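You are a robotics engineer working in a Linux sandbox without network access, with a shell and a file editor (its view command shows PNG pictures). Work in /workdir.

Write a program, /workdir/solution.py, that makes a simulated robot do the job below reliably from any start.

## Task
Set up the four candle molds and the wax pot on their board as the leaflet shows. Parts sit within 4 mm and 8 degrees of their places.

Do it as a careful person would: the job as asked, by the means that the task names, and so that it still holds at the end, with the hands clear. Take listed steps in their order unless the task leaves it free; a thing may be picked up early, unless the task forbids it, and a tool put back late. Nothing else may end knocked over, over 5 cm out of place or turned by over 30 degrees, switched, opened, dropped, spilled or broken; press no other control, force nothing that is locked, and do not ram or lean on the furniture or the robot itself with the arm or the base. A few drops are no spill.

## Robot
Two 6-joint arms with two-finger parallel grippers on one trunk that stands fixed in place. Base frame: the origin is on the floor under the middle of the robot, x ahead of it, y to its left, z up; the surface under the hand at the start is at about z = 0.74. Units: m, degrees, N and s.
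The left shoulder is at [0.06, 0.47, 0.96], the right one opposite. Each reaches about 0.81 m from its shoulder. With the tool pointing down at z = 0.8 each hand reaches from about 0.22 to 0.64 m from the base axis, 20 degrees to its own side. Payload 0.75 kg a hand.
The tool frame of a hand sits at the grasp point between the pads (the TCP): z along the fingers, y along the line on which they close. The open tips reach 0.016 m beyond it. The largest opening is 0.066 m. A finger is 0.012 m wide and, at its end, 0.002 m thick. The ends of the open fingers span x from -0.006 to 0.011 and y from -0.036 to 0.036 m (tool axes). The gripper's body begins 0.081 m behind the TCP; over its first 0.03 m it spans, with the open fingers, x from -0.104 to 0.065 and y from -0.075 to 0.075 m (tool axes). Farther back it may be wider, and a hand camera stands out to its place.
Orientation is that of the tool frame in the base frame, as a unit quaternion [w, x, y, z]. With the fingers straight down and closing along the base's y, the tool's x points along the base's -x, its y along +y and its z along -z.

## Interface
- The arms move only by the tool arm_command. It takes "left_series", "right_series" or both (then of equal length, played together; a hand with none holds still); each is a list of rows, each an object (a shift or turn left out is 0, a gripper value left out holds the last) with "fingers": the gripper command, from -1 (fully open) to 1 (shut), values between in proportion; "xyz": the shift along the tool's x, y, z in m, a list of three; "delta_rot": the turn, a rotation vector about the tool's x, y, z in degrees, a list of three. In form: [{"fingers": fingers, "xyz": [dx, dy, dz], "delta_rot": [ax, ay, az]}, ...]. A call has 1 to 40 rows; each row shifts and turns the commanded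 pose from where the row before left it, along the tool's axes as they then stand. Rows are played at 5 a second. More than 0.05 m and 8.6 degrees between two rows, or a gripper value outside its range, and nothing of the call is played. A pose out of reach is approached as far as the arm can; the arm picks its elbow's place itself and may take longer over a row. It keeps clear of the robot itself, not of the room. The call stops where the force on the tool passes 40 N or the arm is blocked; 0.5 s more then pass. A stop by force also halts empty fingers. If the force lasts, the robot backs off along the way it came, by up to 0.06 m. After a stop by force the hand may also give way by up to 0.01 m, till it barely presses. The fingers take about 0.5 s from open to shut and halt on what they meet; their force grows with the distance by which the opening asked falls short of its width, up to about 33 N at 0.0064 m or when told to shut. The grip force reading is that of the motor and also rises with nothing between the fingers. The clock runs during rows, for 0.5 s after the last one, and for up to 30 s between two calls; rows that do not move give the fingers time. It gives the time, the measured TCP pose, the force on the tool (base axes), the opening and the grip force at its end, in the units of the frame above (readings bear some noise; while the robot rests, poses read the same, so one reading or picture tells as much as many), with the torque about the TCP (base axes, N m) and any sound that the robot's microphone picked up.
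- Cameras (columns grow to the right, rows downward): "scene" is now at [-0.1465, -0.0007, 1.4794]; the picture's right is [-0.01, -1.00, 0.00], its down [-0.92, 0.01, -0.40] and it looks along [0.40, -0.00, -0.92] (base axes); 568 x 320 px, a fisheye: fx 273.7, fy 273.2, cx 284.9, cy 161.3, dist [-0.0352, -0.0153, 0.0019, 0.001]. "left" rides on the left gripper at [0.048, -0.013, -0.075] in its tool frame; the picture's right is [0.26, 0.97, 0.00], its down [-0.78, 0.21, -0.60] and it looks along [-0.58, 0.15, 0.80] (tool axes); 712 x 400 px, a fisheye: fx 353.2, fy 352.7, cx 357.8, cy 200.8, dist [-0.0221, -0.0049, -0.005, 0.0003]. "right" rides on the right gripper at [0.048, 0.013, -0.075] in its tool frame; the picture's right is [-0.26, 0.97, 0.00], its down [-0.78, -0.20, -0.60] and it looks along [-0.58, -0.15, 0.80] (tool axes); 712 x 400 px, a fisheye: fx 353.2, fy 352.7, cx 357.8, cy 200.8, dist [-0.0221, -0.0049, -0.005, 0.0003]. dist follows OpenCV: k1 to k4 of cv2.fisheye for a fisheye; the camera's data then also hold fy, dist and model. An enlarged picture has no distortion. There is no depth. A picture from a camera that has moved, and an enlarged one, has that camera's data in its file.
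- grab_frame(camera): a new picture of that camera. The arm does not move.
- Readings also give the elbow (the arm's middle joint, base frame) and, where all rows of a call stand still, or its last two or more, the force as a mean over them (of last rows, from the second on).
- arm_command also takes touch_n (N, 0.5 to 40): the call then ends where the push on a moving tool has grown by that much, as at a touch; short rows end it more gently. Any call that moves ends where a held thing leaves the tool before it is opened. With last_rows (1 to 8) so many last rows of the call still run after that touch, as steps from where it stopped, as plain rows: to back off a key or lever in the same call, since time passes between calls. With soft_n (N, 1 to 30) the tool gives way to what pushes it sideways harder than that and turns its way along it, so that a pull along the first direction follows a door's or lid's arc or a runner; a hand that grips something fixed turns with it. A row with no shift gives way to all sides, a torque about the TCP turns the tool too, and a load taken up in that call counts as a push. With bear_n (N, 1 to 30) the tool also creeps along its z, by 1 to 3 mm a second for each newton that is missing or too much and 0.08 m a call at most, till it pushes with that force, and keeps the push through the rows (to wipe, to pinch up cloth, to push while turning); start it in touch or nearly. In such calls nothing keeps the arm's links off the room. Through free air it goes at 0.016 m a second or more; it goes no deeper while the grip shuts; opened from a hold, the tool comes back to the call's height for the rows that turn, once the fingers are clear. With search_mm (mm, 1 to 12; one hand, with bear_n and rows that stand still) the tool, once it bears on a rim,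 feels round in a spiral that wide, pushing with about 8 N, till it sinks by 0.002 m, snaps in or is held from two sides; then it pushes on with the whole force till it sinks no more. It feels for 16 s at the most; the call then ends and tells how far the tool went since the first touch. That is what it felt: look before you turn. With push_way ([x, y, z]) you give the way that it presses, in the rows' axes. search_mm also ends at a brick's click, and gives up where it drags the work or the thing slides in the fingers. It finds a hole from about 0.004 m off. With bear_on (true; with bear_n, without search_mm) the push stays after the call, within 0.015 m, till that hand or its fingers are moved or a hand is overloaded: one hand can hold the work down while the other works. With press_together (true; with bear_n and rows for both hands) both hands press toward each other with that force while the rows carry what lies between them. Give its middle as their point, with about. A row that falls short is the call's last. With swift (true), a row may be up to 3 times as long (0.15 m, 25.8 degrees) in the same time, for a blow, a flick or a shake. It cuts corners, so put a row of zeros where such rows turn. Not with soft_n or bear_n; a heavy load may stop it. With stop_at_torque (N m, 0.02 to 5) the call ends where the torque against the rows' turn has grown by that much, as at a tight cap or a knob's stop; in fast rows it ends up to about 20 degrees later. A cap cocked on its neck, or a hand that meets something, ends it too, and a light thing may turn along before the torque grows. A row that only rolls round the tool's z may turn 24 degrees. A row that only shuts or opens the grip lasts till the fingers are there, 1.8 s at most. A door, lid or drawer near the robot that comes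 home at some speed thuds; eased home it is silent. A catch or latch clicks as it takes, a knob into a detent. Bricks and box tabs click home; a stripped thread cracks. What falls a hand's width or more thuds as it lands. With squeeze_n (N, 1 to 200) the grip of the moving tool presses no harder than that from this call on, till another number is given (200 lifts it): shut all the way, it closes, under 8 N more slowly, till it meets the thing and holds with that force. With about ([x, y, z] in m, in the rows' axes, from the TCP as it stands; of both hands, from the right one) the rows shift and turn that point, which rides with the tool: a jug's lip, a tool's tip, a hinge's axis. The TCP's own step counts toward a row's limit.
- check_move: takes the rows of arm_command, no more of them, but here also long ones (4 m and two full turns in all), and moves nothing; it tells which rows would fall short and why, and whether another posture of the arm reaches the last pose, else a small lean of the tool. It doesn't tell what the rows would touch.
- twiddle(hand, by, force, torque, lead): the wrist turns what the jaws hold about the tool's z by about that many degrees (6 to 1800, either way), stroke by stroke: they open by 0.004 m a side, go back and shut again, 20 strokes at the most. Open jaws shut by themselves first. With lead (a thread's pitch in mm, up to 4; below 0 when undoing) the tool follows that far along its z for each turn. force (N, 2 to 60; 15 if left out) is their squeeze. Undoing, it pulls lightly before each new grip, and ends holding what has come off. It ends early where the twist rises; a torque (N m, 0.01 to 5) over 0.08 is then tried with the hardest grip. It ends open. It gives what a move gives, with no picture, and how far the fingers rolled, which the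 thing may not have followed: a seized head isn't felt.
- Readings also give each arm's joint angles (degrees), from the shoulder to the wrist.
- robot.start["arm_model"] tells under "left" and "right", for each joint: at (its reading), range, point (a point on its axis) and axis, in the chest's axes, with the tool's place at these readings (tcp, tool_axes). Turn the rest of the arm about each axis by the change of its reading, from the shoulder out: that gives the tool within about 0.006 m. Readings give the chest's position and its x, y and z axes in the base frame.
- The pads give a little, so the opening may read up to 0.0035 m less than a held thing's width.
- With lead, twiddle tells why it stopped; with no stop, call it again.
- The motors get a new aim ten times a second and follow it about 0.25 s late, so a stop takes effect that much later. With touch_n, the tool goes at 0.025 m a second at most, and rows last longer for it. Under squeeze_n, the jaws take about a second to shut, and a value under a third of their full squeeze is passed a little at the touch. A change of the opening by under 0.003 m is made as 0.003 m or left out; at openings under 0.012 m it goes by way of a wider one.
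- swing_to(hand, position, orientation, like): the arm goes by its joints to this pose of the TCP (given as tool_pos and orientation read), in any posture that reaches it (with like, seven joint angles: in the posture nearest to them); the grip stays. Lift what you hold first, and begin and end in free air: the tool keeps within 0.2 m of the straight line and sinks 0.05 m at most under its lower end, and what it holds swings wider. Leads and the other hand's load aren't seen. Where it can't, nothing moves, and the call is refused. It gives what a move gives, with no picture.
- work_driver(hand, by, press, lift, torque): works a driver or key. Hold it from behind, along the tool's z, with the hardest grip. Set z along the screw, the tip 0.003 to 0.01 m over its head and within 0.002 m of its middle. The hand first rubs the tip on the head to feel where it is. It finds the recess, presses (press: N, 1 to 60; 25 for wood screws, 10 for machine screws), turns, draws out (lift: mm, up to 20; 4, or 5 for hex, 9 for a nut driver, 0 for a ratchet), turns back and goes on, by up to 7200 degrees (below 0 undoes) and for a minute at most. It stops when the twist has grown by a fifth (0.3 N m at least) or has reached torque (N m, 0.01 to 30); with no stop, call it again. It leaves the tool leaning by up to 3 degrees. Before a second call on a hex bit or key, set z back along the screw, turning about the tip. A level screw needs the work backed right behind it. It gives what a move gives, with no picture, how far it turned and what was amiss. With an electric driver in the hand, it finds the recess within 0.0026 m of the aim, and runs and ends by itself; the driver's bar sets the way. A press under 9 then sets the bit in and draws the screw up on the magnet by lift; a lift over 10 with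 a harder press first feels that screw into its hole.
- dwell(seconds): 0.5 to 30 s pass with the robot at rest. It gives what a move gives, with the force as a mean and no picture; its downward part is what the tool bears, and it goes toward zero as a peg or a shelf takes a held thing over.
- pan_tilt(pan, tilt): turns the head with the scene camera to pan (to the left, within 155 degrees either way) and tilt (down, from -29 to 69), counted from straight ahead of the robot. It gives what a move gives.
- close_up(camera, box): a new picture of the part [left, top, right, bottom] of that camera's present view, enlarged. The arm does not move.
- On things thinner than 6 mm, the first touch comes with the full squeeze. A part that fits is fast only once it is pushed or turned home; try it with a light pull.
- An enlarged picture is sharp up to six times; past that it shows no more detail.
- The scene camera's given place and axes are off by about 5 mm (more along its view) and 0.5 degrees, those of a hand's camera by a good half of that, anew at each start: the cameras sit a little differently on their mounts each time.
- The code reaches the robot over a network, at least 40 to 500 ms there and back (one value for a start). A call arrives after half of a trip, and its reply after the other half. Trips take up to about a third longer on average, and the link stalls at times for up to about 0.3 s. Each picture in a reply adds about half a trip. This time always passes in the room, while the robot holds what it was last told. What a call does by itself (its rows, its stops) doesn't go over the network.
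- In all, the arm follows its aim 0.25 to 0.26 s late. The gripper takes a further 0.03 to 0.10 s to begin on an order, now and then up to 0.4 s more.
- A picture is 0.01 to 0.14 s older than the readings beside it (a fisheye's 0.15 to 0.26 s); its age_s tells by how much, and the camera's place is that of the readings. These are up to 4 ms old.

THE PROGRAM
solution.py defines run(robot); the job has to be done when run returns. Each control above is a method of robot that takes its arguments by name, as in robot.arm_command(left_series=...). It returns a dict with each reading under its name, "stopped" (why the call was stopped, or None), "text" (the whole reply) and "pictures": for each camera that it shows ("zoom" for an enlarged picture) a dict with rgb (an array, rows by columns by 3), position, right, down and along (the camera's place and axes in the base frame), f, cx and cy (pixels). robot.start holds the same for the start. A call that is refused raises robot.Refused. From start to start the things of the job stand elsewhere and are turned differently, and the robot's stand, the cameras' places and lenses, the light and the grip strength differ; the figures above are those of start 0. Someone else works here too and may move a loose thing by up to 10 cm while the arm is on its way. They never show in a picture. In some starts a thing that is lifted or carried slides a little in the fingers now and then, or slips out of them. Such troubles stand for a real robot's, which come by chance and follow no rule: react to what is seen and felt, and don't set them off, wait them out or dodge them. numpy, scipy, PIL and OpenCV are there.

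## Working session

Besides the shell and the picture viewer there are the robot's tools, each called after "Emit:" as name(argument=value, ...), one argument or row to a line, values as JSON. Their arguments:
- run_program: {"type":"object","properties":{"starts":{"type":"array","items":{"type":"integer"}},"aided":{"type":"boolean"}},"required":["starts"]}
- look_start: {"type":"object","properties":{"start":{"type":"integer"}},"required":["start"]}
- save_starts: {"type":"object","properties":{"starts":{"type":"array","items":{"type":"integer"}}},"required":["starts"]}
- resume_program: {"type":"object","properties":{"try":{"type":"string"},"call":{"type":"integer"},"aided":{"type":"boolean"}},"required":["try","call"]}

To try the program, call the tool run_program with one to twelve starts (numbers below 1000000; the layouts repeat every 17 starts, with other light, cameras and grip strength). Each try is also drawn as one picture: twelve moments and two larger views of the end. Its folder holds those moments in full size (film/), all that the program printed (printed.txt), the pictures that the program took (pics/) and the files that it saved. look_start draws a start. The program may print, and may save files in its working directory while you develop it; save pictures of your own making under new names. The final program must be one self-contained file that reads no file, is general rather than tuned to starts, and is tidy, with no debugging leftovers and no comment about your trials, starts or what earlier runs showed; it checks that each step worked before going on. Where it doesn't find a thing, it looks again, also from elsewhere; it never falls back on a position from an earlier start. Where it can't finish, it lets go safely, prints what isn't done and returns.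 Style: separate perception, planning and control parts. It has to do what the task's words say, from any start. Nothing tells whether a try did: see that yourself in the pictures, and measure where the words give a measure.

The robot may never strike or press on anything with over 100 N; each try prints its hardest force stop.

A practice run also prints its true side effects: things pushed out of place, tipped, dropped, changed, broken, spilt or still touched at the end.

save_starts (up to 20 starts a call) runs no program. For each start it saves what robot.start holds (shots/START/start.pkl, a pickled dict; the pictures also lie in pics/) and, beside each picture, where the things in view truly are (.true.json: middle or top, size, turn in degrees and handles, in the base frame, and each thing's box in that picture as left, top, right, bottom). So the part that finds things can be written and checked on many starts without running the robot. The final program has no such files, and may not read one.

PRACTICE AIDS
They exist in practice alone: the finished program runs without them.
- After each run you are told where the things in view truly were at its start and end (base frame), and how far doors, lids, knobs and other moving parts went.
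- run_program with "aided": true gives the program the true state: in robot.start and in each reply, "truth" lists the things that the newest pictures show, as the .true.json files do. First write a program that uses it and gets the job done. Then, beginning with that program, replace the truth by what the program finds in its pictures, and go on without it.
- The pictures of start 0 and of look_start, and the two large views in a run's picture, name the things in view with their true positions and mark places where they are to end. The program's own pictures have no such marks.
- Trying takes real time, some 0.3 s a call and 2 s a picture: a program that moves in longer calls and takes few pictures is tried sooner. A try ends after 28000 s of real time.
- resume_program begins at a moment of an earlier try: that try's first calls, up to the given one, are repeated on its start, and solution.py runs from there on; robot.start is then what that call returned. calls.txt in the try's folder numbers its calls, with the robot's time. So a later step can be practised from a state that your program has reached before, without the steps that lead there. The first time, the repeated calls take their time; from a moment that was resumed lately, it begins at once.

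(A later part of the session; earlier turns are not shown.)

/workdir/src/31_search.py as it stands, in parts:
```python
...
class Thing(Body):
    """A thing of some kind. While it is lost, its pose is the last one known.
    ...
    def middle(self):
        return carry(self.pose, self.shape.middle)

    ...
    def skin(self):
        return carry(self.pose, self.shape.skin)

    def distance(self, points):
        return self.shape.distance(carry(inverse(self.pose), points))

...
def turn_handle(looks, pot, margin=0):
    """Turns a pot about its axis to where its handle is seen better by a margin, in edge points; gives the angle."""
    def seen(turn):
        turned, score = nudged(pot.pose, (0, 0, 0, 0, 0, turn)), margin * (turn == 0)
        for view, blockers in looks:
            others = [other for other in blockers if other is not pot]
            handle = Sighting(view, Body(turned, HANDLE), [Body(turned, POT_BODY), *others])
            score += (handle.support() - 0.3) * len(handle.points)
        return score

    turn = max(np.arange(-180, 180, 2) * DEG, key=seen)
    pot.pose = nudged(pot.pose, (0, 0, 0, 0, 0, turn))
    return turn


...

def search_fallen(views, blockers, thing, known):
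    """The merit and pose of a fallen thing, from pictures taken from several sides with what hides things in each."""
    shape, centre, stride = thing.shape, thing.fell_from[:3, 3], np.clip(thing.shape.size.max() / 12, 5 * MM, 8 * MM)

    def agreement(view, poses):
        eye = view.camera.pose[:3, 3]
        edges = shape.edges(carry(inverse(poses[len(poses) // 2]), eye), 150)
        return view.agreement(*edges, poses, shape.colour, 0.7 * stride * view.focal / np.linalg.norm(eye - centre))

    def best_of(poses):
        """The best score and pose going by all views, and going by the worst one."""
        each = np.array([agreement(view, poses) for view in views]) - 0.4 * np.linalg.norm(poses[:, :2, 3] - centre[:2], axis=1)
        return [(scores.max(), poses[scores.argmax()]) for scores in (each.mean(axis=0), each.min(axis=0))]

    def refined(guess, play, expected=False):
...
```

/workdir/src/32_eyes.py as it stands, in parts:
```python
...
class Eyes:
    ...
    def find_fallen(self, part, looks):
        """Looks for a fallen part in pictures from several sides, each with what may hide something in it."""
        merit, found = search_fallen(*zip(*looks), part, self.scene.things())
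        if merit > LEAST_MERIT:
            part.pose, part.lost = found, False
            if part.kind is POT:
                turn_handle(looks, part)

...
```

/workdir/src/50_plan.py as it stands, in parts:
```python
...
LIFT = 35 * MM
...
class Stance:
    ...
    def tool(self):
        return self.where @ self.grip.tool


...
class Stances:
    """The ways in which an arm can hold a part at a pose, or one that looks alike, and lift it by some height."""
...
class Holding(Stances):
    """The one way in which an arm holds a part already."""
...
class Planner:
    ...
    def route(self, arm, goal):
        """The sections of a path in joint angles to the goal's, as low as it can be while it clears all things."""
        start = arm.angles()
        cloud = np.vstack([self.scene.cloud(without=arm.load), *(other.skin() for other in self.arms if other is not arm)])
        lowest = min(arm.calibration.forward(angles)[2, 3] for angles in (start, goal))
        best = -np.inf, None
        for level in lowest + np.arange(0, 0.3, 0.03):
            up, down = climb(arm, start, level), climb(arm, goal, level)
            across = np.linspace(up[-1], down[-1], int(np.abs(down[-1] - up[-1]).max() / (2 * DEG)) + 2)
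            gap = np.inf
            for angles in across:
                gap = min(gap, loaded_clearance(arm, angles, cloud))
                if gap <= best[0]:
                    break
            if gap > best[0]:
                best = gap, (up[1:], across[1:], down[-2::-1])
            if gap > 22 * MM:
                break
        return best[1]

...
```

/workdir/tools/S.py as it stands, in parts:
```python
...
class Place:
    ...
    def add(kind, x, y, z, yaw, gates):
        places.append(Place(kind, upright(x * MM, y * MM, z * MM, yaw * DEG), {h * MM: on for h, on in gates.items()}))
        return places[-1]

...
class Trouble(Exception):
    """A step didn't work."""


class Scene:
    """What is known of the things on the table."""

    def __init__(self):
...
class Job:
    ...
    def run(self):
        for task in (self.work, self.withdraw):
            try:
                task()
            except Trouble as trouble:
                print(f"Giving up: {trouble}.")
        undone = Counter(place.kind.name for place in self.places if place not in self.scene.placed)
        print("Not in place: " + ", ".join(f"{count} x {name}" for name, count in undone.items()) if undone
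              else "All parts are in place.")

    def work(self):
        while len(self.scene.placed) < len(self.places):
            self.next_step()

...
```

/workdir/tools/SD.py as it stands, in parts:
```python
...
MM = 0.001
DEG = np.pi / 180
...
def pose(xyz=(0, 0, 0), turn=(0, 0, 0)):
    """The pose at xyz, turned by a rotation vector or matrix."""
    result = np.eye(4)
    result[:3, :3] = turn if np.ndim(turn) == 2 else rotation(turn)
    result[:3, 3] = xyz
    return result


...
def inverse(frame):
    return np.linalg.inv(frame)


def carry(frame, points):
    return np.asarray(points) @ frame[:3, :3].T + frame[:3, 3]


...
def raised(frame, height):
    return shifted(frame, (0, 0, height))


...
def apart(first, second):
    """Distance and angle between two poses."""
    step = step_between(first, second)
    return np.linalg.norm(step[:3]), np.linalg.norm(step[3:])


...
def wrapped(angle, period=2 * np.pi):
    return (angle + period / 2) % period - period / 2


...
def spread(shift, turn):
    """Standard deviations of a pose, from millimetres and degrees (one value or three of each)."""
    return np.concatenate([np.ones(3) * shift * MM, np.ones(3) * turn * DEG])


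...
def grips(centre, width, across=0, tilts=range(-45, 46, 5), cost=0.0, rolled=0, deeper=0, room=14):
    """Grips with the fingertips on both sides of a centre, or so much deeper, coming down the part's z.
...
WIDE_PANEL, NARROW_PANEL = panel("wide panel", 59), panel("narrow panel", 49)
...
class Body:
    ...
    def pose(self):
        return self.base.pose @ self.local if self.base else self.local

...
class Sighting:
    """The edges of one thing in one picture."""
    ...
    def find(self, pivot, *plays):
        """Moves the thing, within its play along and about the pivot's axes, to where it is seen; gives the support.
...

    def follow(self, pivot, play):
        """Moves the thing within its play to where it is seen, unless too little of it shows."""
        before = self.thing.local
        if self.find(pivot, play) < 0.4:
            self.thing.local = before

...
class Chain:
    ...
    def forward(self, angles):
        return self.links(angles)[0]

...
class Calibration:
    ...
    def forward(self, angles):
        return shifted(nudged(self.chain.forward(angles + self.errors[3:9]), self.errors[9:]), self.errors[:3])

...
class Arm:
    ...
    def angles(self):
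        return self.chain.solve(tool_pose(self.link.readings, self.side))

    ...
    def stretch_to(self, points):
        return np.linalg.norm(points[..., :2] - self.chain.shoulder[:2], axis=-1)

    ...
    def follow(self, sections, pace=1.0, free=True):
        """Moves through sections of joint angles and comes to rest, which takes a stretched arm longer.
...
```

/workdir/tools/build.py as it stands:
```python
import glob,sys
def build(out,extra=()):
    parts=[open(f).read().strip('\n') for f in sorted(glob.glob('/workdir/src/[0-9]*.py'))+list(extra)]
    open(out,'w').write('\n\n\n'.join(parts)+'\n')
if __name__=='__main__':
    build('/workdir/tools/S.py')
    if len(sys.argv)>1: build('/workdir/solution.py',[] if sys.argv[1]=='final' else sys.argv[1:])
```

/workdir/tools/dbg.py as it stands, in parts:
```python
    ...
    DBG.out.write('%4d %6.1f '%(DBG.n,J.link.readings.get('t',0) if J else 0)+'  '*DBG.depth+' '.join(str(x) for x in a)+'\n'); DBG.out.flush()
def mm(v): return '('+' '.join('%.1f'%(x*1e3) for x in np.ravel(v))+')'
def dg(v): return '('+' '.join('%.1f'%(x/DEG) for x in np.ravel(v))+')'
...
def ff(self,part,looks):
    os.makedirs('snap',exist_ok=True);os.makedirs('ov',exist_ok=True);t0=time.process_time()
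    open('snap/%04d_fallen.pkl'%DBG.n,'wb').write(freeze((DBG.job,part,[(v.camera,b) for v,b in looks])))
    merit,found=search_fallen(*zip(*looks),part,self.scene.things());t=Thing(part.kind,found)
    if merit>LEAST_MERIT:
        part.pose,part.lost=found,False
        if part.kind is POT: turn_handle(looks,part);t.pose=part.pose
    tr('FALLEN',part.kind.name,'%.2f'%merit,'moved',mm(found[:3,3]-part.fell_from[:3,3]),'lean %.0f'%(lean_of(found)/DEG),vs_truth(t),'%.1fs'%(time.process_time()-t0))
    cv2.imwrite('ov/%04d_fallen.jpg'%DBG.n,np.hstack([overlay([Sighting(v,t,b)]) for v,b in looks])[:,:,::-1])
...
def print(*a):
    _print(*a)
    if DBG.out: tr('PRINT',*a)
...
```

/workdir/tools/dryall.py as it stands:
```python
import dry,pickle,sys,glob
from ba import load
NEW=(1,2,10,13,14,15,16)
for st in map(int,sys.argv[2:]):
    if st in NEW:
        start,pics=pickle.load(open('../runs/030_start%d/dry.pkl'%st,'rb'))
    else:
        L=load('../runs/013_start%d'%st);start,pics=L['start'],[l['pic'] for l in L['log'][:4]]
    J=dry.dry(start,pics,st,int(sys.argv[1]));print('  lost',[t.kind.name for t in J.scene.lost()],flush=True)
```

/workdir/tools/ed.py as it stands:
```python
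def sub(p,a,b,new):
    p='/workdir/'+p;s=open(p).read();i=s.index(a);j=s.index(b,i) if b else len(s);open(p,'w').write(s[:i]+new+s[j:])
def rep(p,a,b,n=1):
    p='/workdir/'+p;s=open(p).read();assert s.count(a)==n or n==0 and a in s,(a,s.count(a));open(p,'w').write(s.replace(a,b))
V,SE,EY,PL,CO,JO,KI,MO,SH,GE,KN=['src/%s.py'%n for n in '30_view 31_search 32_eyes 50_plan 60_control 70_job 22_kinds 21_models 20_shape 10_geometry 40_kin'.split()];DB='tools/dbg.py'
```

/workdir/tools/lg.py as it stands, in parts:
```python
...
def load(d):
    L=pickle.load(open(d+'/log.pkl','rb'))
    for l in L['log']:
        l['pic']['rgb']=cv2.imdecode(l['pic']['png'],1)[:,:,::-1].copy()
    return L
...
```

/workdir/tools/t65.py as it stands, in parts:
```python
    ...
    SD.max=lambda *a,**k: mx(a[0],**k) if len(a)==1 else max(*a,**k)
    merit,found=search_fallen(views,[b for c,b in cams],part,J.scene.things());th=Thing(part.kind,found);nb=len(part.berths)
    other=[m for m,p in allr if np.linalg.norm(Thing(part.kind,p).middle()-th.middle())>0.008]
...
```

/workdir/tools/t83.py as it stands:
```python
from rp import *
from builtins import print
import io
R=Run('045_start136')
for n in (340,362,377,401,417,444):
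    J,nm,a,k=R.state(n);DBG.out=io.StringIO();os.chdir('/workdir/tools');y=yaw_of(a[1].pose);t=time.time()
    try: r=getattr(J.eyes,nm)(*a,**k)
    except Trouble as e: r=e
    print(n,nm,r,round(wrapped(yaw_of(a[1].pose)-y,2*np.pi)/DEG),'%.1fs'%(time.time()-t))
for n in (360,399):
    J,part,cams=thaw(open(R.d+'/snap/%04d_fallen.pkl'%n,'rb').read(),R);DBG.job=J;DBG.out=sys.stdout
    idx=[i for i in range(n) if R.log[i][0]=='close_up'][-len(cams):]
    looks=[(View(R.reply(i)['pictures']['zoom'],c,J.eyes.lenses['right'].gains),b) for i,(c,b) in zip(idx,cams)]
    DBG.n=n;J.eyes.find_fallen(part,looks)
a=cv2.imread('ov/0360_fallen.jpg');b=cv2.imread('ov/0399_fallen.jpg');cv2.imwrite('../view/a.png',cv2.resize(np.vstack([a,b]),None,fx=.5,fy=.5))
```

View /workdir/view/a.png

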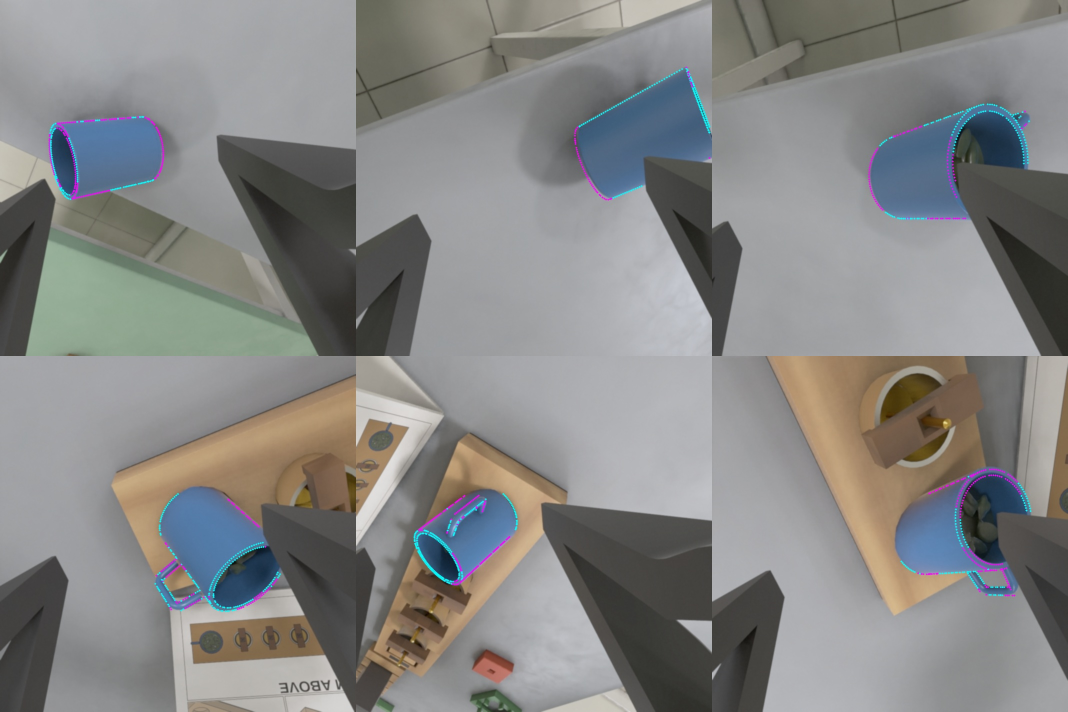

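```bash
cd /workdir/tools; export OMP_NUM_THREADS=1 OPENBLAS_NUM_THREADS=1; python3 - <<'E'
from ed import *
rep(SE,"np.arange(-180, 180, 2) * DEG","np.arange(-180, 180) * DEG")
E
sed -i 's/^for n in (360,399):/for n in ():/' t83.py; python3 t83.py; cd ..; cat src/10_geometry.py src/20_shape.py src/21_models.py src/40_kin.py
```

```text
340 find_part None 1 3.5s
362 find_part None 0 3.4s
377 find_part None 0 4.4s
401 find_part the pot's handle isn't where it was -132 3.7s
417 find_part the pot's handle isn't where it was -137 3.6s
444 find_seated 0.8326996197718631 -136 4.0s
# ======================================================================================================================
# Geometry
# ======================================================================================================================


def rotation(vector):
    return cv2.Rodrigues(np.array(vector, float))[0]


def rotation_with(axes):
    """The rotation that comes nearest to having the given axes."""
    return Rotation.from_matrix(np.transpose(axes)).as_matrix()


def pose(xyz=(0, 0, 0), turn=(0, 0, 0)):
    """The pose at xyz, turned by a rotation vector or matrix."""
    result = np.eye(4)
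    result[:3, :3] = turn if np.ndim(turn) == 2 else rotation(turn)
    result[:3, 3] = xyz
    return result


def upright(x, y, z, yaw=0.0):
    return pose((x, y, z), (0, 0, yaw))


def inverse(frame):
    return np.linalg.inv(frame)


def carry(frame, points):
    return np.asarray(points) @ frame[:3, :3].T + frame[:3, 3]


def shifted(frame, xyz):
    """The pose moved along the base's axes."""
    return pose(xyz) @ frame


def raised(frame, height):
    return shifted(frame, (0, 0, height))


def nudged(frame, step):
    """The pose moved by a shift and a rotation vector in its own axes."""
    return frame @ pose(step[:3], step[3:])


def step_between(start, end):
    """The step that nudges start into end."""
    change = inverse(start) @ end
    return np.concatenate([change[:3, 3], Rotation.from_matrix(change[:3, :3]).as_rotvec()])


def apart(first, second):
    """Distance and angle between two poses."""
    step = step_between(first, second)
    return np.linalg.norm(step[:3]), np.linalg.norm(step[3:])


def yaw_of(frame):
    return np.arctan2(frame[1, 0], frame[0, 0])


def lean_of(frame):
    return np.arccos(np.clip(frame[2, 2], -1, 1))


def wrapped(angle, period=2 * np.pi):
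    return (angle + period / 2) % period - period / 2


def unit(vectors):
    return vectors / (np.linalg.norm(vectors, axis=-1, keepdims=True) + 1e-12)


def spread(shift, turn):
    """Standard deviations of a pose, from millimetres and degrees (one value or three of each)."""
    return np.concatenate([np.ones(3) * shift * MM, np.ones(3) * turn * DEG])


class Convex:
    """A convex solid, kept as its bounding planes."""

    def __init__(self, corners):
        hull = ConvexHull(corners)
        planes = hull.equations[np.unique(hull.equations.round(6), axis=0, return_index=True)[1]]
        self.normals, self.offsets = planes[:, :3], planes[:, 3]
        self.corners = np.asarray(corners, float)[hull.vertices]
        self.faces = np.asarray(corners, float)[hull.simplices]

    def distance(self, points):
        """How far the points lie outside; near corners this is less than the true distance."""
        return (self.normals @ np.atleast_2d(points).T + self.offsets[:, None]).max(axis=0)

    def hides(self, eye, points, margin):
        """Which lines of sight from the eye to the points enter the solid, grown by the margin."""
        at_eye = self.normals @ eye + self.offsets - margin
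        rate = self.normals @ (points - eye).T
        crossing = -at_eye[:, None] / np.where(np.abs(rate) < 1e-12, 1e-12, rate)
        enters = np.where(rate < 0, crossing, 0).max(axis=0)
        leaves = np.where(rate >= 0, crossing, 1).min(axis=0)
        return (enters > 0) & (enters < np.minimum(leaves, 1))
# ======================================================================================================================
# Models of the things (their measures are in millimetres)
# ======================================================================================================================


class Shape:
    """The edges that a camera can see on a thing, and the solids that make it up."""

    def __init__(self, colour=None, spacing=1.5):
        self.colour, self.spacing = colour, spacing
        self.points, self.tangents = np.zeros((0, 3)), np.zeros((0, 3))
        self.rounds, self.solids = np.zeros((0, 8)), []

    def samples(self, points, tangents):
        self.points = np.vstack([self.points, points * MM])
        self.tangents = np.vstack([self.tangents, unit(np.broadcast_to(tangents, points.shape))])
        return self

    def line(self, start, end):
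        start, end = np.array(start, float), np.array(end, float)
        length = np.linalg.norm(end - start)
        inset = min(0.25, 1.2 / length)
        fractions = np.linspace(inset, 1 - inset, max(3, round(length / self.spacing)))
        return self.samples(start + fractions[:, None] * (end - start), end - start)

    def loop(self, corners):
        for start, end in zip(corners, np.roll(corners, -1, axis=0)):
            self.line(start, end)
        return self

    def rectangle(self, half_x, half_y, z, x=0.0, y=0.0):
        return self.loop([(x + i * half_x, y + j * half_y, z) for i, j in QUADRANTS])

    def circle(self, radius, z, x=0.0):
        angles = np.linspace(0, 2 * np.pi, max(16, round(2 * np.pi * radius / self.spacing)), endpoint=False)
        cos, sin, zero = np.cos(angles), np.sin(angles), 0 * angles
        return self.samples(np.c_[x + radius * cos, radius * sin, zero + z], np.c_[-sin, cos, zero])

    def solid(self, corners):
        self.solids.append(Convex(np.array(corners, float) * MM))
        return self

    def block(self, half_x, half_y, low, high, x=0.0, y=0.0):
        return self.solid([(x + i * half_x, y + j * half_y, z) for i, j in QUADRANTS for z in (low, high)])

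    def uprights(self, half_x, half_y, low, high, x=0.0, y=0.0):
        for i, j in QUADRANTS:
            self.line((x + i * half_x, y + j * half_y, low), (x + i * half_x, y + j * half_y, high))
        return self

    def box(self, half_x, half_y, low, high, x=0.0, y=0.0):
        self.rectangle(half_x, half_y, low, x, y).rectangle(half_x, half_y, high, x, y)
        return self.uprights(half_x, half_y, low, high, x, y).block(half_x, half_y, low, high, x, y)

    def bevelled_box(self, half_x, half_y, height, bevel):
        corners, halves = [], np.array([half_x, half_y, height / 2])
        for axis, side in itertools.product(range(3), (-1, 1)):
            signs = np.insert(np.array(QUADRANTS), axis, side, axis=1)
            corners.append(signs * (halves - bevel * (np.arange(3) != axis)) + (0, 0, height / 2))
            self.loop(corners[-1])
        return self.solid(np.vstack(corners))

    def rod(self, start, end, radius, end_radius=None):
        """A round solid, whose two outline edges depend on where it is seen from."""
        start, end, end_radius = np.array(start, float), np.array(end, float), end_radius or radius
        length, axis = np.linalg.norm(end - start), unit(end - start)
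        flare = (end_radius - radius) / length
        for way in np.arange(1.5, length - 1.4, self.spacing):
            self.rounds = np.vstack([self.rounds, (*(start + way * axis) * MM, *axis, (radius + way * flare) * MM, flare)])
        across = np.linalg.svd(axis[None])[2][1:]
        angles = np.linspace(0, 2 * np.pi, 24 if radius > 5 else 8, endpoint=False)
        ring = np.c_[np.cos(angles), np.sin(angles)] @ across
        return self.solid(np.vstack([start + radius * ring, end + end_radius * ring]))

    def cylinder(self, radius, low, high, top_radius=None):
        self.circle(radius, low).circle(top_radius or radius, high)
        return self.rod((0, 0, low), (0, 0, high), radius, top_radius)

    def edges(self, eye, most=10 ** 4):
        """Points and tangents of the edges that the thing doesn't hide itself from an eye in its frame."""
        centres, axes, radii, flares = np.split(self.rounds, (3, 6, 7), axis=1)
        along = ((eye - centres) * axes).sum(axis=1, keepdims=True)
        out = eye - centres - along * axes
        cos = np.clip((radii + flares * along) / (np.linalg.norm(out, axis=1, keepdims=True) + 1e-9), -1, 1)
        points, tangents, sideways = [self.points], [self.tangents], np.abs(cos[:, 0]) < 0.95
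        for side in (-1, 1):
            radial = cos * unit(out) + side * np.sqrt(1 - cos ** 2) * np.cross(axes, unit(out))
            points.append((centres + radii * radial)[sideways])
            tangents.append(unit(axes + flares * radial)[sideways])
        every = sum(map(len, points)) // most + 1
        points, tangents = np.vstack(points)[::every], np.vstack(tangents)[::every]
        seen = ~self.hides(eye, points, -0.15 * MM)
        return points[seen], tangents[seen]

    def hides(self, eye, points, margin):
        hidden = np.zeros(len(points), bool)
        for solid in self.solids:
            hidden |= solid.hides(eye, points, margin)
        return hidden

    def distance(self, points):
        return np.min([solid.distance(points) for solid in self.solids], axis=0)

    @cached_property
    def corners(self):
        return np.vstack([solid.corners for solid in self.solids])

    @cached_property
    def size(self):
        return np.ptp(self.corners, axis=0)

    @cached_property
    def middle(self):
        return (self.corners.min(axis=0) + self.corners.max(axis=0)) / 2

    @cached_property
    def skin(self):
        """Points all over the surface, some millimetres apart."""
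        stride = np.clip(self.size.max() / 20, 3 * MM, 10 * MM)
        points = [self.corners, self.points]
        for face in np.vstack([solid.faces for solid in self.solids]):
            count = int(np.linalg.norm(face - np.roll(face, 1, axis=0), axis=1).max() / stride) + 1
            i, j = np.tril_indices(count + 1)
            points.append(np.c_[count - i, i - j, j] @ face / count)
        points = np.vstack(points)
        return points[np.unique((points / stride).round(), axis=0, return_index=True)[1]]


QUADRANTS = ((1, 1), (-1, 1), (-1, -1), (1, -1))
# First and last hue in degrees and least saturation, after white balance on the table.
COLOURS = {"wood": (13, 56, 0.25), "green": (78, 165, 0.12), "red": (-15, 20, 0.45), "blue": (188, 240, 0.3),
           "brass": (30, 64, 0.4), "brown": (3, 40, 0.2)}

BOARD_TOP, BOARD_FLOOR = 28, 8
PILLAR_X, POCKET_XS, POT_X = -150, (-62, 6, 74), 152
RACK_SLOTS = (-63, -21, 21, 63)
FINGER_TIP = np.array([2.5, 0, 16]) * MM
TIPS = pose(FINGER_TIP)


def board_shape():
    shape = Shape("wood", 2.5).rectangle(200, 50, BOARD_TOP).rectangle(200, 50, 2).block(200, 50, 0, BOARD_TOP - 1.2)
    shape.spacing = 1.8
    shape.rectangle(30.6, 30.6, BOARD_TOP, PILLAR_X).rectangle(29.6, 29.6, BOARD_TOP - 1, PILLAR_X)
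    shape.rectangle(24.95, 24.95, BOARD_TOP - 0.3, PILLAR_X)
    for side in (-1, 1):
        shape.rectangle(5.55, 20, BOARD_TOP + 0.15, PILLAR_X + side * 38.5)
    for x in POCKET_XS:
        shape.circle(22.1, BOARD_TOP, x)
    return shape.circle(28.4, BOARD_TOP, POT_X)


def rack_shape():
    shape, ends = Shape("wood", 2.0), [-99] + [y + side * 2.5 for y in RACK_SLOTS for side in (-1, 1)] + [81]
    for low, high in zip(ends[::2], ends[1::2]):
        shape.rectangle(37.5, (high - low) / 2, 23, 0, (high + low) / 2)
    return shape.rectangle(37.5, 90, 0, 0, -9).uprights(37.5, 90, 0, 23, 0, -9).block(37.5, 90, 0, 22.5, 0, -9)


def leaflet_shape():
    sheet = [(0, -211, 0), (0, 211, 0), (150, 211, 260), (150, -211, 260)]
    return Shape(None, 6).loop(sheet).solid(sheet + [(150, -211, 0), (150, 211, 0)])


def with_funnel(shape, top):
    return shape.rectangle(5.3, 5.3, top).rectangle(2.5, 2.5, top - 2.8)


def seal_shape():
    return with_funnel(Shape("red", 1.2).box(24.6, 24.6, 0, 15).rectangle(23.6, 23.6, 16), 16)


def collar_shape():
    shape = Shape("green", 1.5).rectangle(34.5, 34.5, 0).rectangle(34.5, 34.5, 14).uprights(34.5, 34.5, 0, 14)
    shape.rectangle(23.5, 23.5, 14)
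    for side in (-1, 1):
        shape.block(34.5, 5.5, 0, 14, 0, side * 29).block(5.5, 34.5, 0, 14, side * 29, 0)
    for i, j in QUADRANTS:
        for half_x, half_y, x, y in ((5, 2, i * 29.5, j * 10.5), (2, 5, j * 10.5, i * 29.5)):
            shape.rectangle(half_x, half_y, 23.3, x, y).uprights(half_x, half_y, 14, 23.3, x, y)
            shape.block(half_x, half_y, 14, 23.3, x, y)
    return shape


def beam_shape(colour, half):
    """The bridge or a wick bar: a beam on two low feet, with a hole for the pin."""
    shape = Shape(colour, 1.2).rectangle(half, 8, 18).uprights(half, 8, 0, 18).block(half, 8, 4, 18)
    for side in (-1, 1):
        shape.line((5 - half, side * 8, 4), (half - 5, side * 8, 4))
        shape.rectangle(2.5, 8, 0, side * (half - 2.5)).block(2.5, 8, 0, 5, side * (half - 2.5))
    return with_funnel(shape, 18)


def long_pin_shape():
    return Shape(None, 1.2).rod((0, 0, 0), (0, 0, 99), 2).cylinder(7, 99, 113).circle(5, 115)


def short_pin_shape():
    return Shape("brass", 1.2).cylinder(17, 0, 2).rod((0, 0, 2), (0, 0, 79), 2).circle(2, 79)


def with_handle(shape):
    bends = ((27, 0, 65.4), (47.6, 0, 64.5), (47.6, 0, 35.4), (27, 0, 31.2))
    for start, end in zip(bends, bends[1:]):
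        shape.rod(start, end, 2.6)
    return shape


def finger_edges(width):
    """The outline of both fingers as the hand's own camera sees them when they are wide open."""
    shape = Shape(None, 1.0)
    for side in (-1, 1):
        gap, mirror = np.array([0, width / MM / 2, 0]), np.array([1, side, 1])
        for start, end in (((7.4, 0, 16), (-2.4, 0, 16)), ((-2.4, 0, 16), (-18.1, 4.35, -28)),
                           ((7.4, 2.28, 16), (14.8, 17.7, -20))):
            shape.line((gap + start) * mirror, (gap + end) * mirror)
    return shape


@lru_cache(maxsize=None)
def fingers_shape(width):
    blade = [(x, y, 16) for x in (-2.4, 7.4) for y in (0, 2.3)] + [(x, y, -41) for x in (-23, 19.5) for y in (5.3, 26.5)]
    root = [(x, y, z) for x, z in ((-23, -41), (20, -40), (28, -46), (28, -56), (21, -76), (-28, -76), (-28, -56))
            for y in (5, 27)]
    shape = Shape()
    for side, piece in itertools.product((-1, 1), (blade, root)):
        shape.solid((np.array(piece) + (0, width / MM / 2, 0)) * (1, side, 1))
    return shape


@lru_cache(maxsize=None)
def hand_shape(width):
    """The fingers at an opening, and with a little to spare the rail, the camera, the motor and the wrist."""
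    shape = Shape()
    shape.solids += fingers_shape(width).solids
    shape.block(35, 81, -116, -72).block(21, 34, -104, -62, 50)
    return shape.block(47, 32, -154, -87, -63).block(40, 40, -239, -112)
# ======================================================================================================================
# Kinematics
# ======================================================================================================================


def tool_pose(reply, side):
    w, x, y, z = reply[side + "_orientation"]
    return pose(reply[side + "_tool_pos"], Rotation.from_quat([x, y, z, w]).as_matrix())


class Chain:
    """The joints of one arm. Angles are in radians and leave out the joint that is locked."""

    def __init__(self, start, side):
        model = start["arm_model"][side]
        chest = pose(start["chest position"], rotation_with(start["chest axes"]))
        self.moving = [i for i, (low, high) in enumerate(model["range"]) if high > low]
        self.rest = np.array(model["at"])[self.moving] * DEG
        self.low, self.high = np.array(model["range"])[self.moving].T * DEG
        self.points = carry(chest, np.array(model["point"])[self.moving])
        self.axes = unit(np.array(model["axis"])[self.moving] @ chest[:3, :3].T)
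        self.tool = chest @ pose(model["tcp"], rotation_with(model["tool_axes"]))
        self.measure_links()

    def links(self, angles):
        """The tool's pose, and the joints' points and axes, at these angles."""
        frame, points, axes = np.eye(4), np.empty((6, 3)), np.empty((6, 3))
        for i, (point, axis, change) in enumerate(zip(self.points, self.axes, angles - self.rest)):
            points[i], axes[i] = frame[:3, :3] @ point + frame[:3, 3], frame[:3, :3] @ axis
            turn = rotation(axis * change)
            frame = frame @ pose(point - turn @ point, turn)
        return frame @ self.tool, points, axes

    def forward(self, angles):
        return self.links(angles)[0]

    def jacobian(self, angles):
        """The tool's pose, and how it shifts and turns in the base's axes with each joint."""
        tool, points, axes = self.links(angles)
        return tool, np.hstack([np.cross(axes, tool[:3, 3] - points), axes]).T

    def measure_links(self):
        """Finds the measures that the closed-form inverse needs, from the posture with a level forearm."""
        tool, points, axes = self.links(np.array([0, 0, 90, 0, 90, 0]) * DEG)
        self.shoulder, self.upper_arm = points[1], (points[2] - points[1])[[0, 2]]
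        self.forearm, self.hand = np.linalg.norm(points[4] - points[2]), np.linalg.norm(tool[:3, 3] - points[4])
        self.signs = np.sign(axes[np.arange(6), [2, 1, 1, 0, 1, 2]]) * (1, 1, 1, 1, 1, -1)

    def solve(self, tools):
        """Joint angles, with the elbow up and the wrist bent down, for one or many poses; NaN if out of reach."""
        wrist = tools[..., :3, 3] - self.hand * tools[..., :3, 2] - self.shoulder
        out, up = np.hypot(wrist[..., 0], wrist[..., 1]), wrist[..., 2]
        span, upper = np.hypot(out, up), np.linalg.norm(self.upper_arm)
        opening = (upper ** 2 + span ** 2 - self.forearm ** 2) / (2 * upper * span)
        rise = np.arctan2(up, out) + np.arccos(np.where(np.abs(opening) < 1, opening, np.nan))
        pan = np.arctan2(wrist[..., 1], wrist[..., 0])
        lift = np.arctan2(self.upper_arm[1], self.upper_arm[0]) - rise
        pitch = np.arctan2(upper * np.sin(rise) - up, out - upper * np.cos(rise))
        along = np.stack([np.cos(pan) * np.cos(pitch), np.sin(pan) * np.cos(pitch), -np.sin(pitch)], axis=-1)
        side = np.stack([-np.sin(pan), np.cos(pan), 0 * pan], axis=-1)
        seen = np.stack([along, side, np.cross(along, side)], axis=-2) @ tools[..., :3, :3]
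        roll = np.arctan2(seen[..., 1, 2], -seen[..., 2, 2])
        bend = np.arccos(np.clip(seen[..., 0, 2], -1, 1))
        spin = np.arctan2(seen[..., 0, 1], -seen[..., 0, 0])
        return np.stack([pan, lift, pitch - lift + np.pi / 2, roll, bend, spin], axis=-1) * self.signs

    def weight_torques(self, angles):
        """The torque of the arm's own weight about each joint."""
        tool, points, axes = self.links(angles)
        ends = np.vstack([points[1:], tool[:3, 3]])
        centres = ends[:-1] + np.array([0.75, 0.5, 0.5, 0.4, 0.0])[:, None] * np.diff(ends, axis=0)
        centres[-1] = carry(tool, (-0.005, 0, -0.115))
        forces = np.outer((0.8, 0.32, 0.41, 0.12, 0.6), (0, 0, -9.81))
        return np.array([axes[i] @ np.cross(centres - points[i], forces)[max(0, i - 1):].sum(axis=0) for i in range(6)])


class Calibration:
    """Where a hand truly is at given joint readings, as learned from pictures.

    The readings are taken to be off by a shift of the base, an offset of each joint and a small step of the tool.
    """
    DEVIATIONS = np.r_[[8 * MM] * 3, [2 * DEG] * 6, spread(0.7, 0.3)]
    UNEXPLAINED = np.diag(spread(0.5, 0.12) ** 2)

    def __init__(self, chain):
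        self.chain, self.errors, self.samples = chain, np.zeros(15), []
        self.covariance = np.diag(self.DEVIATIONS ** 2)

    def forward(self, angles):
        return shifted(nudged(self.chain.forward(angles + self.errors[3:9]), self.errors[9:]), self.errors[:3])

    def solve(self, tools):
        step = inverse(nudged(np.eye(4), self.errors[9:]))
        return self.chain.solve(pose(-self.errors[:3]) @ tools @ step) - self.errors[3:9]

    def slopes(self, angles):
        """How the tool steps with each of the errors."""
        tool, jacobian = self.chain.jacobian(angles + self.errors[3:9])
        into_tool = np.kron(np.eye(2), tool[:3, :3].T)
        return np.c_[into_tool[:, :3], into_tool @ jacobian, np.eye(6)]

    def deviations(self, angles):
        """How far the tool may be from where it is reckoned to be."""
        slopes = self.slopes(angles)
        return np.sqrt(np.diag(slopes @ self.covariance @ slopes.T + self.UNEXPLAINED))

    def learn(self, angles, seen, covariance):
        """Takes in that the tool was seen at a pose while its joints read these angles."""
        self.samples.append((angles, seen, np.linalg.inv(covariance + self.UNEXPLAINED)))
        for _ in range(3):
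            known, pull = np.diag(self.DEVIATIONS ** -2.0), -self.errors * self.DEVIATIONS ** -2.0
            for angles, seen, weight in self.samples:
                slopes = self.slopes(angles)
                known = known + slopes.T @ weight @ slopes
                pull = pull + slopes.T @ weight @ step_between(self.forward(angles), seen)
            self.covariance = np.linalg.inv(known)
            self.errors = self.errors + self.covariance @ pull
```

```bash
cd /workdir/tools; python3 - <<'E'
from ed import *
rep(EY,'''    """A step didn't work."""
''','''    """A step didn't work."""


# A picture or a pose that the arithmetic can't cope with fails a step, too.
FAILURES = (Trouble, ValueError, cv2.error)
''')
rep(JO,'''            except Trouble as trouble:
                print(f"Giving up''','''            except FAILURES as trouble:
                print(f"Giving up''')
rep(JO,'''            except Trouble as trouble:
                print(f"Setback''','''            except FAILURES as trouble:
                print(f"Setback''')
E
python3 build.py; awk 'length>120' S.py | wc -l; awk 'length>125' S.py | wc -l; python3 -m pyflakes S.py 2>&1 | head; python3 - <<'E'
import ast,re,collections
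s=open('/workdir/tools/S.py').read();t=ast.parse(s)
names=set()
for n in ast.walk(t):
    if isinstance(n,(ast.FunctionDef,ast.ClassDef)): names.add(n.name)
    if isinstance(n,ast.Name) and isinstance(n.ctx,ast.Store): names.add(n.id)
    if isinstance(n,ast.Attribute) and isinstance(n.ctx,ast.Store): names.add(n.attr)
    if isinstance(n,ast.arg): names.add(n.arg)
used=collections.Counter([n.id for n in ast.walk(t) if isinstance(n,ast.Name) and isinstance(n.ctx,ast.Load)]+[n.attr for n in ast.walk(t) if isinstance(n,ast.Attribute) and isinstance(n.ctx,ast.Load)])
print([n for n in names if not used[n]])
for f in ast.walk(t):
    if isinstance(f,ast.FunctionDef):
        L={n.id for n in ast.walk(f) if isinstance(n,ast.Name) and isinstance(n.ctx,ast.Load)}
        u=[a.arg for a in f.args.args if a.arg not in L and a.arg!='self']+[n.id for n in ast.walk(f) if isinstance(n,ast.Name) and isinstance(n.ctx,ast.Store) and n.id not in L and n.id!='_']
        if u: print(f.name,u)
E
cd ../src; grep -n '.\{121,\}' *.py | cut -c1-200
```

```text
32
9
python3.13: No module named pyflakes
['wrapped', '__post_init__', '_']
20_shape.py:69:            self.rounds = np.vstack([self.rounds, (*(start + way * axis) * MM, *axis, (radius + way * flare) * MM, flare)])
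21_models.py:93:    blade = [(x, y, 16) for x in (-2.4, 7.4) for y in (0, 2.3)] + [(x, y, -41) for x in (-23, 19.5) for y in (5.3, 26.5)]
22_kinds.py:48:        self.side_grips, self.spare_grips = (list(filter(self.fits, some)) for some in (self.side_grips, self.spare_grips))
22_kinds.py:111:BAR = beam("wick bar", "brown", 29, 16, (0, -4, 4, -8, 8), grips((0, 0, 11), 58, 90, cost=2) + grips((0, 0, 14), 58, 90, cost=14))
22_kinds.py:138:    narrow = [add(NARROW_PANEL, PILLAR_X + x, 0, BOARD_FLOOR, 90, {100: wide, 36: [seal], 20: []}) for x in (27.3, -27.3)]
30_view.py:57:            self.fields = {(colour, blur): cv2.GaussianBlur(np.dstack([xx - yy, 2 * xy]) * weight[..., None], (0, 0), blur)}
30_view.py:112:    """The fisheye of one camera, and the gains that even out its colours, going by a wide picture that is mostly grey."""
31_search.py:120:    spins = np.linspace(0, 2 * np.pi / kind.folds, int(2 * np.pi * breadth / stride / kind.folds) + 1, False) if kind.folds else (0,)
31_search.py:127:    """For each way that a fallen thing may be turned, its poses on what lies round about, also down between thin walls."""
31_search.py:158:        each = np.array([agreement(view, poses) for view in views]) - 0.4 * np.linalg.norm(poses[:, :2, 3] - centre[:2], axis=1)
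31_search.py:163:        sightings, pivot = [Sighting(view, trial, hiding) for view, hiding in zip(views, blockers)], pose(trial.middle())
31_search.py:171:        taken = any(np.linalg.norm(trial.middle() - other.middle()) < 10 * MM for other in known if other.kind is thing.kind)
31_search.py:180:    guesses += [best_of(np.array([raised(berth, height) for height in np.arange(0, 0.1, 0.004)]))[0][1] for berth in berths]
31_search.py:181:    return max([refined(guess, spread(8, 12)) for guess in guesses] + [refined(berth, spread(2, 2), True) for berth in berths],
32_eyes.py:34:        return [thing for thing in self.all if not thing.lost and not (isinstance(thing.base, Thing) and thing.base.lost)]
32_eyes.py:138:            self.scene.all += [Thing(kind, slot, holder) for kind, slot in zip([NARROW_PANEL] * 2 + [WIDE_PANEL] * 2, slots)]
32_eyes.py:199:        """Finds how the load sits in the fingers, much as it was taken unless it has plainly slid; tells whether it could."""
32_eyes.py:245:    """Whether the fingertips are farther on their load than a shift or a turn from where they were with the tool at a pose."""
50_plan.py:50:    """How far a hand stays from the points of a cloud, or from bearing on the table harder than its soft arm lets pass."""
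50_plan.py:180:        takes = [Holding(holder, grips)] if holder else [Stances(arm, kind, grips, part.pose, LIFT, cloud) for arm in self.arms]
50_plan.py:235:        """A pose on the table in which the arm can put its load down: as near to upright as it can, else as it hangs."""
50_plan.py:246:        cloud = np.vstack([self.scene.cloud(without=arm.load), *(other.skin() for other in self.arms if other is not arm)])
50_plan.py:266:        for spot, height, yaw, tilt, roll in itertools.product(spots, heights, range(-135, 136, 45), (-25, 0, 25), (-20, 0, 20)):
50_plan.py:340:    return min(giver.distance(carry(relative, taker.skin)).min(), taker.distance(carry(inverse(relative), giver.skin)).min())
50_plan.py:344:    """Joint angles on the way up to a height of the tool: straight up as far as the arm reaches, then by its shoulder."""
50_plan.py:349:            swing = (level - arm.calibration.forward(path[-1])[2, 3]) / np.linalg.norm(tool[:2, 3] - arm.chain.shoulder[:2])
60_control.py:106:        lengths = np.cumsum([0] + [max(*np.divide(apart(*pair), (0.034, 7 * DEG)), 1e-6) for pair in zip(tools, tools[1:])])
60_control.py:108:        return np.transpose([np.interp(times ** 2 * (3 - 2 * times) * lengths[-1], lengths, joint) for joint in knots.T])
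60_control.py:122:            headings[i], reached = np.where(moves, np.sign(angles - reached), headings[i - 1]), np.where(moves, angles, reached)
70_job.py:7:TRIED_OFFSETS = np.array([(-0.4, 0), (-0.9, 0), (-0.4, 0.9), (-0.4, -0.9), (0.6, 0), (-1.4, 0.8), (-1.4, -0.8), (0, 0)]) * MM
70_job.py:76:        """Frees the hands after a setback. One that holds a part goes on with the grip as it now is, if that can be seen."""
70_job.py:87:        """Finds out what isn't known: where the cameras sit, where the things are and how the arms' readings are off."""
```

```bash
cd /workdir/tools; export OMP_NUM_THREADS=1 OPENBLAS_NUM_THREADS=1; python3 - <<'E'
from ed import *
rep(GE,'''def wrapped(angle, period=2 * np.pi):
    return (angle + period / 2) % period - period / 2


''','')
rep(DB,"def mm(v)","def wrapped(angle, period=2 * np.pi): return (angle + period / 2) % period - period / 2\ndef mm(v)")
rep(SH,"""            self.rounds = np.vstack([self.rounds, (*(start + way * axis) * MM, *axis, (radius + way * flare) * MM, flare)])
""","""            section = np.r_[(start + way * axis) * MM, axis, (radius + way * flare) * MM, flare]
            self.rounds = np.vstack([self.rounds, section])
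""")
rep(MO,"""for y in (0, 2.3)] + [(x, y, -41)""","""for y in (0, 2.3)]
    blade += [(x, y, -41)""")
rep(KI,"""        self.side_grips, self.spare_grips = (list(filter(self.fits, some)) for some in (self.side_grips, self.spare_grips))
""","""        self.side_grips = list(filter(self.fits, self.side_grips))
        self.spare_grips = list(filter(self.fits, self.spare_grips))
""")
rep(KI,"(0, -4, 4, -8, 8), grips((0, 0, 11)","(0, -4, 4, -8, 8),\n           grips((0, 0, 11)")
rep(KI,"36: [seal], 20: []}) for x in (27.3","36: [seal], 20: []})\n              for x in (27.3")
rep(V,"""            self.fields = {(colour, blur): cv2.GaussianBlur(np.dstack([xx - yy, 2 * xy]) * weight[..., None], (0, 0), blur)}
""","""            directions = np.dstack([xx - yy, 2 * xy]) * weight[..., None]
            self.fields = {(colour, blur): cv2.GaussianBlur(directions, (0, 0), blur)}
""")
rep(V,"and the gains that even out its colours, going by a wide picture that is mostly grey.","and the gains that even out its colours, from a wide and mostly grey picture.")
rep(SE,"""    spins = np.linspace(0, 2 * np.pi / kind.folds, int(2 * np.pi * breadth / stride / kind.folds) + 1, False) if kind.folds else (0,)
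""","""    period = 2 * np.pi / kind.folds if kind.folds else 0
    spins = np.linspace(0, period, int(period * breadth / stride) + 1, False)
""")
rep(SE,"For each way that a fallen thing may be turned, its poses on what lies round about, also down between thin walls.","For each way that a fallen thing may be turned, its poses on what lies round about, also between thin walls.")
rep(SE,"""        each = np.array([agreement(view, poses) for view in views]) - 0.4 * np.linalg.norm(poses[:, :2, 3] - centre[:2], axis=1)
""","""        distances = np.linalg.norm(poses[:, :2, 3] - centre[:2], axis=1)
        each = np.array([agreement(view, poses) for view in views]) - 0.4 * distances
""")
rep(SE,"""        sightings, pivot = [Sighting(view, trial, hiding) for view, hiding in zip(views, blockers)], pose(trial.middle())
""","""        sightings, pivot = [Sighting(view, trial, blockers) for view, blockers in looks], pose(trial.middle())
""")
rep(SE,"def search_fallen(views, blockers, thing, known):","def search_fallen(looks, thing, known):")
rep(SE,"for view in views]) - 0.4","for view, _ in looks]) - 0.4")
rep(EY,"search_fallen(*zip(*looks), part,","search_fallen(looks, part,")
rep(DB,"search_fallen(*zip(*looks),part,","search_fallen(looks,part,")
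rep('tools/t65.py',"search_fallen(views,[b for c,b in cams],part","search_fallen(list(zip(views,[b for c,b in cams])),part")
rep(SE,"""        taken = any(np.linalg.norm(trial.middle() - other.middle()) < 10 * MM for other in known if other.kind is thing.kind)
""","""        taken = any(np.linalg.norm(trial.middle() - other.middle()) < 10 * MM
                    for other in known if other.kind is thing.kind)
""")
sub(SE,"    guesses += [best_of(np.array([raised(berth",None,"""    for berth in berths:
        (_, above), _ = best_of(np.array([raised(berth, height) for height in np.arange(0, 0.1, 0.004)]))
        guesses.append(above)
    finds = [refined(guess, spread(8, 12)) for guess in guesses]
    finds += [refined(berth, spread(2, 2), expected=True) for berth in berths]
    return max(finds, key=lambda find: find[0])
""")
rep(EY,"""        return [thing for thing in self.all if not thing.lost and not (isinstance(thing.base, Thing) and thing.base.lost)]
""","""        return [thing for thing in self.all
                if not thing.lost and not (isinstance(thing.base, Thing) and thing.base.lost)]
""")
rep(EY,"""            self.scene.all += [Thing(kind, slot, holder) for kind, slot in zip([NARROW_PANEL] * 2 + [WIDE_PANEL] * 2, slots)]
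""","""            kinds = NARROW_PANEL, NARROW_PANEL, WIDE_PANEL, WIDE_PANEL
            self.scene.all += [Thing(kind, slot, holder) for kind, slot in zip(kinds, slots)]
""")
rep(EY,"Finds how the load sits in the fingers, much as it was taken unless it has plainly slid; tells whether it could.","Finds how the load is held, much as it was taken unless it has plainly slid; tells whether it could.")
rep(EY,"Whether the fingertips are farther on their load than a shift or a turn from where they were with the tool at a pose.","Whether the fingertips are more than a shift or a turn from where a pose of the tool has them on the load.")
rep(PL,"How far a hand stays from the points of a cloud, or from bearing on the table harder than its soft arm lets pass.","How far a hand stays from the points of a cloud, or from more than a light touch of the table.")
rep(PL,"""        takes = [Holding(holder, grips)] if holder else [Stances(arm, kind, grips, part.pose, LIFT, cloud) for arm in self.arms]
""","""        takes = ([Holding(holder, grips)] if holder
                 else [Stances(arm, kind, grips, part.pose, LIFT, cloud) for arm in self.arms])
""")
rep(PL,"A pose on the table in which the arm can put its load down: as near to upright as it can, else as it hangs.","A pose on the table in which the arm can put its load down: nearly upright if it can, else as it hangs.")
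rep(PL,"""        start = arm.angles()
        cloud = np.vstack([self.scene.cloud(without=arm.load), *(other.skin() for other in self.arms if other is not arm)])
""","""        start, other_hands = arm.angles(), [other.skin() for other in self.arms if other is not arm]
        cloud = np.vstack([self.scene.cloud(without=arm.load), *other_hands])
""")
rep(PL,"""        for spot, height, yaw, tilt, roll in itertools.product(spots, heights, range(-135, 136, 45), (-25, 0, 25), (-20, 0, 20)):
""","""        yaws, tilts, rolls = range(-135, 136, 45), (-25, 0, 25), (-20, 0, 20)
        for spot, height, yaw, tilt, roll in itertools.product(spots, heights, yaws, tilts, rolls):
""")
rep(PL,".min(), taker.distance(carry(inverse(relative)",".min(),\n               taker.distance(carry(inverse(relative)")
rep(PL,"Joint angles on the way up to a height of the tool: straight up as far as the arm reaches, then by its shoulder.","Joint angles on the way up to a height of the tool: straight up while the arm reaches, then by its shoulder.")
rep(PL,"""            swing = (level - arm.calibration.forward(path[-1])[2, 3]) / np.linalg.norm(tool[:2, 3] - arm.chain.shoulder[:2])
""","""            swing = (level - arm.calibration.forward(path[-1])[2, 3]) / arm.stretch_to(tool[:3, 3])
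""")
sub(CO,"        lengths = np.cumsum([0] +","    def follow(","""        steps = [max(*np.divide(apart(*pair), (0.034, 7 * DEG)), 1e-6) for pair in zip(tools, tools[1:])]
        lengths = np.cumsum([0] + steps)
        times = np.linspace(0, 1, int(1.5 * lengths[-1] / pace) + 2)[1:]
        ways = times ** 2 * (3 - 2 * times) * lengths[-1]
        return np.transpose([np.interp(ways, lengths, joint) for joint in knots.T])

""")
rep(CO,"""            headings[i], reached = np.where(moves, np.sign(angles - reached), headings[i - 1]), np.where(moves, angles, reached)
""","""            headings[i] = np.where(moves, np.sign(angles - reached), headings[i - 1])
            reached = np.where(moves, angles, reached)
""")
rep(JO,"(0.6, 0), (-1.4, 0.8)","(0.6, 0),\n                          (-1.4, 0.8)")
rep(JO,"Frees the hands after a setback. One that holds a part goes on with the grip as it now is, if that can be seen.","Frees the hands after a setback. One that holds a part goes on with the grip as it is, if that shows.")
rep(JO,"Finds out what isn't known: where the cameras sit, where the things are and how the arms' readings are off.","Finds out what isn't known: where the cameras sit, where the things are, how far the readings are off.")
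E
python3 build.py; grep -n '.\{121,\}' ../src/*.py | cut -c1-170; (timeout 300 python3 t65.py 045_start173 178 > /tmp/a.txt 2>&1 &); sleep 2; timeout 550 python3 dryall.py 0 15 28 2>&1 | tail -12 | cut -c1-250; cat /tmp/a.txt
```

```text
        l ln52 q[36, 48, 51, 53, 82, 80] w4 z45 t55 -> r ln23 q[54, 28, 65, -4, 64, 0] w4 z87 t20 1.8s
  bridge         l ln10 l20 e130 c 1.2 | l ln10 l43 e 84 c 0.2 w16 g0.0 TABLE 17.3s
  bridge         r ln21 l57 e 57 c 2.1 | r ln17 l56 e 37 c 9.5 cant4 w19 g7.6  18.9s
  long wick pin  l ln50 l39 e 94 c 4.1 | r ln30 l46 e 56 c 3.2 w14 g0.0 AIR
        l ln46 q[49, 50, 43, 44, 70, 131] w4 z70 t50 -> r ln41 q[32, 16, 92, 44, 66, 118] w14 z106 t30 20.6s
  wick bar       r ln20 l36 e 99 c 3.7 | r ln20 l62 e 35 c 5.2 w16 g4.0  0.1s
  wick bar       r ln 0 l52 e 63 c 0.0 | r ln 0 l55 e 57 c 0.0 w16 g0.0 TABLE 6.6s
  wick bar       r ln 5 l42 e 85 c 0.0 | r ln 5 l52 e 63 c 0.0 w16 g0.0 TABLE 4.9s
  wax pot        r ln 0 l25 e105 c 0.0 | r ln 0 l39 e 79 c 0.0 w55 g0.0 TABLE 1.0s
  > All parts are in place.
  calls 453 time 1475 cpu 140
  lost []
045_start173 178 narrow panel 0.54 2nd 0.44 berths [0.09, 0.02] lean 90 ERR (-0.7 0.4 -0.1) yaw -0.4 tilt 90.4/90 42s
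```

```bash
cd /workdir/tools; python3 build.py final; cd ..; wc -l solution.py; grep -n "truth\|DBG\|pickle\|open(" solution.py; cp solution.py tools/final_1630.py
```

```text
2321 solution.py
```

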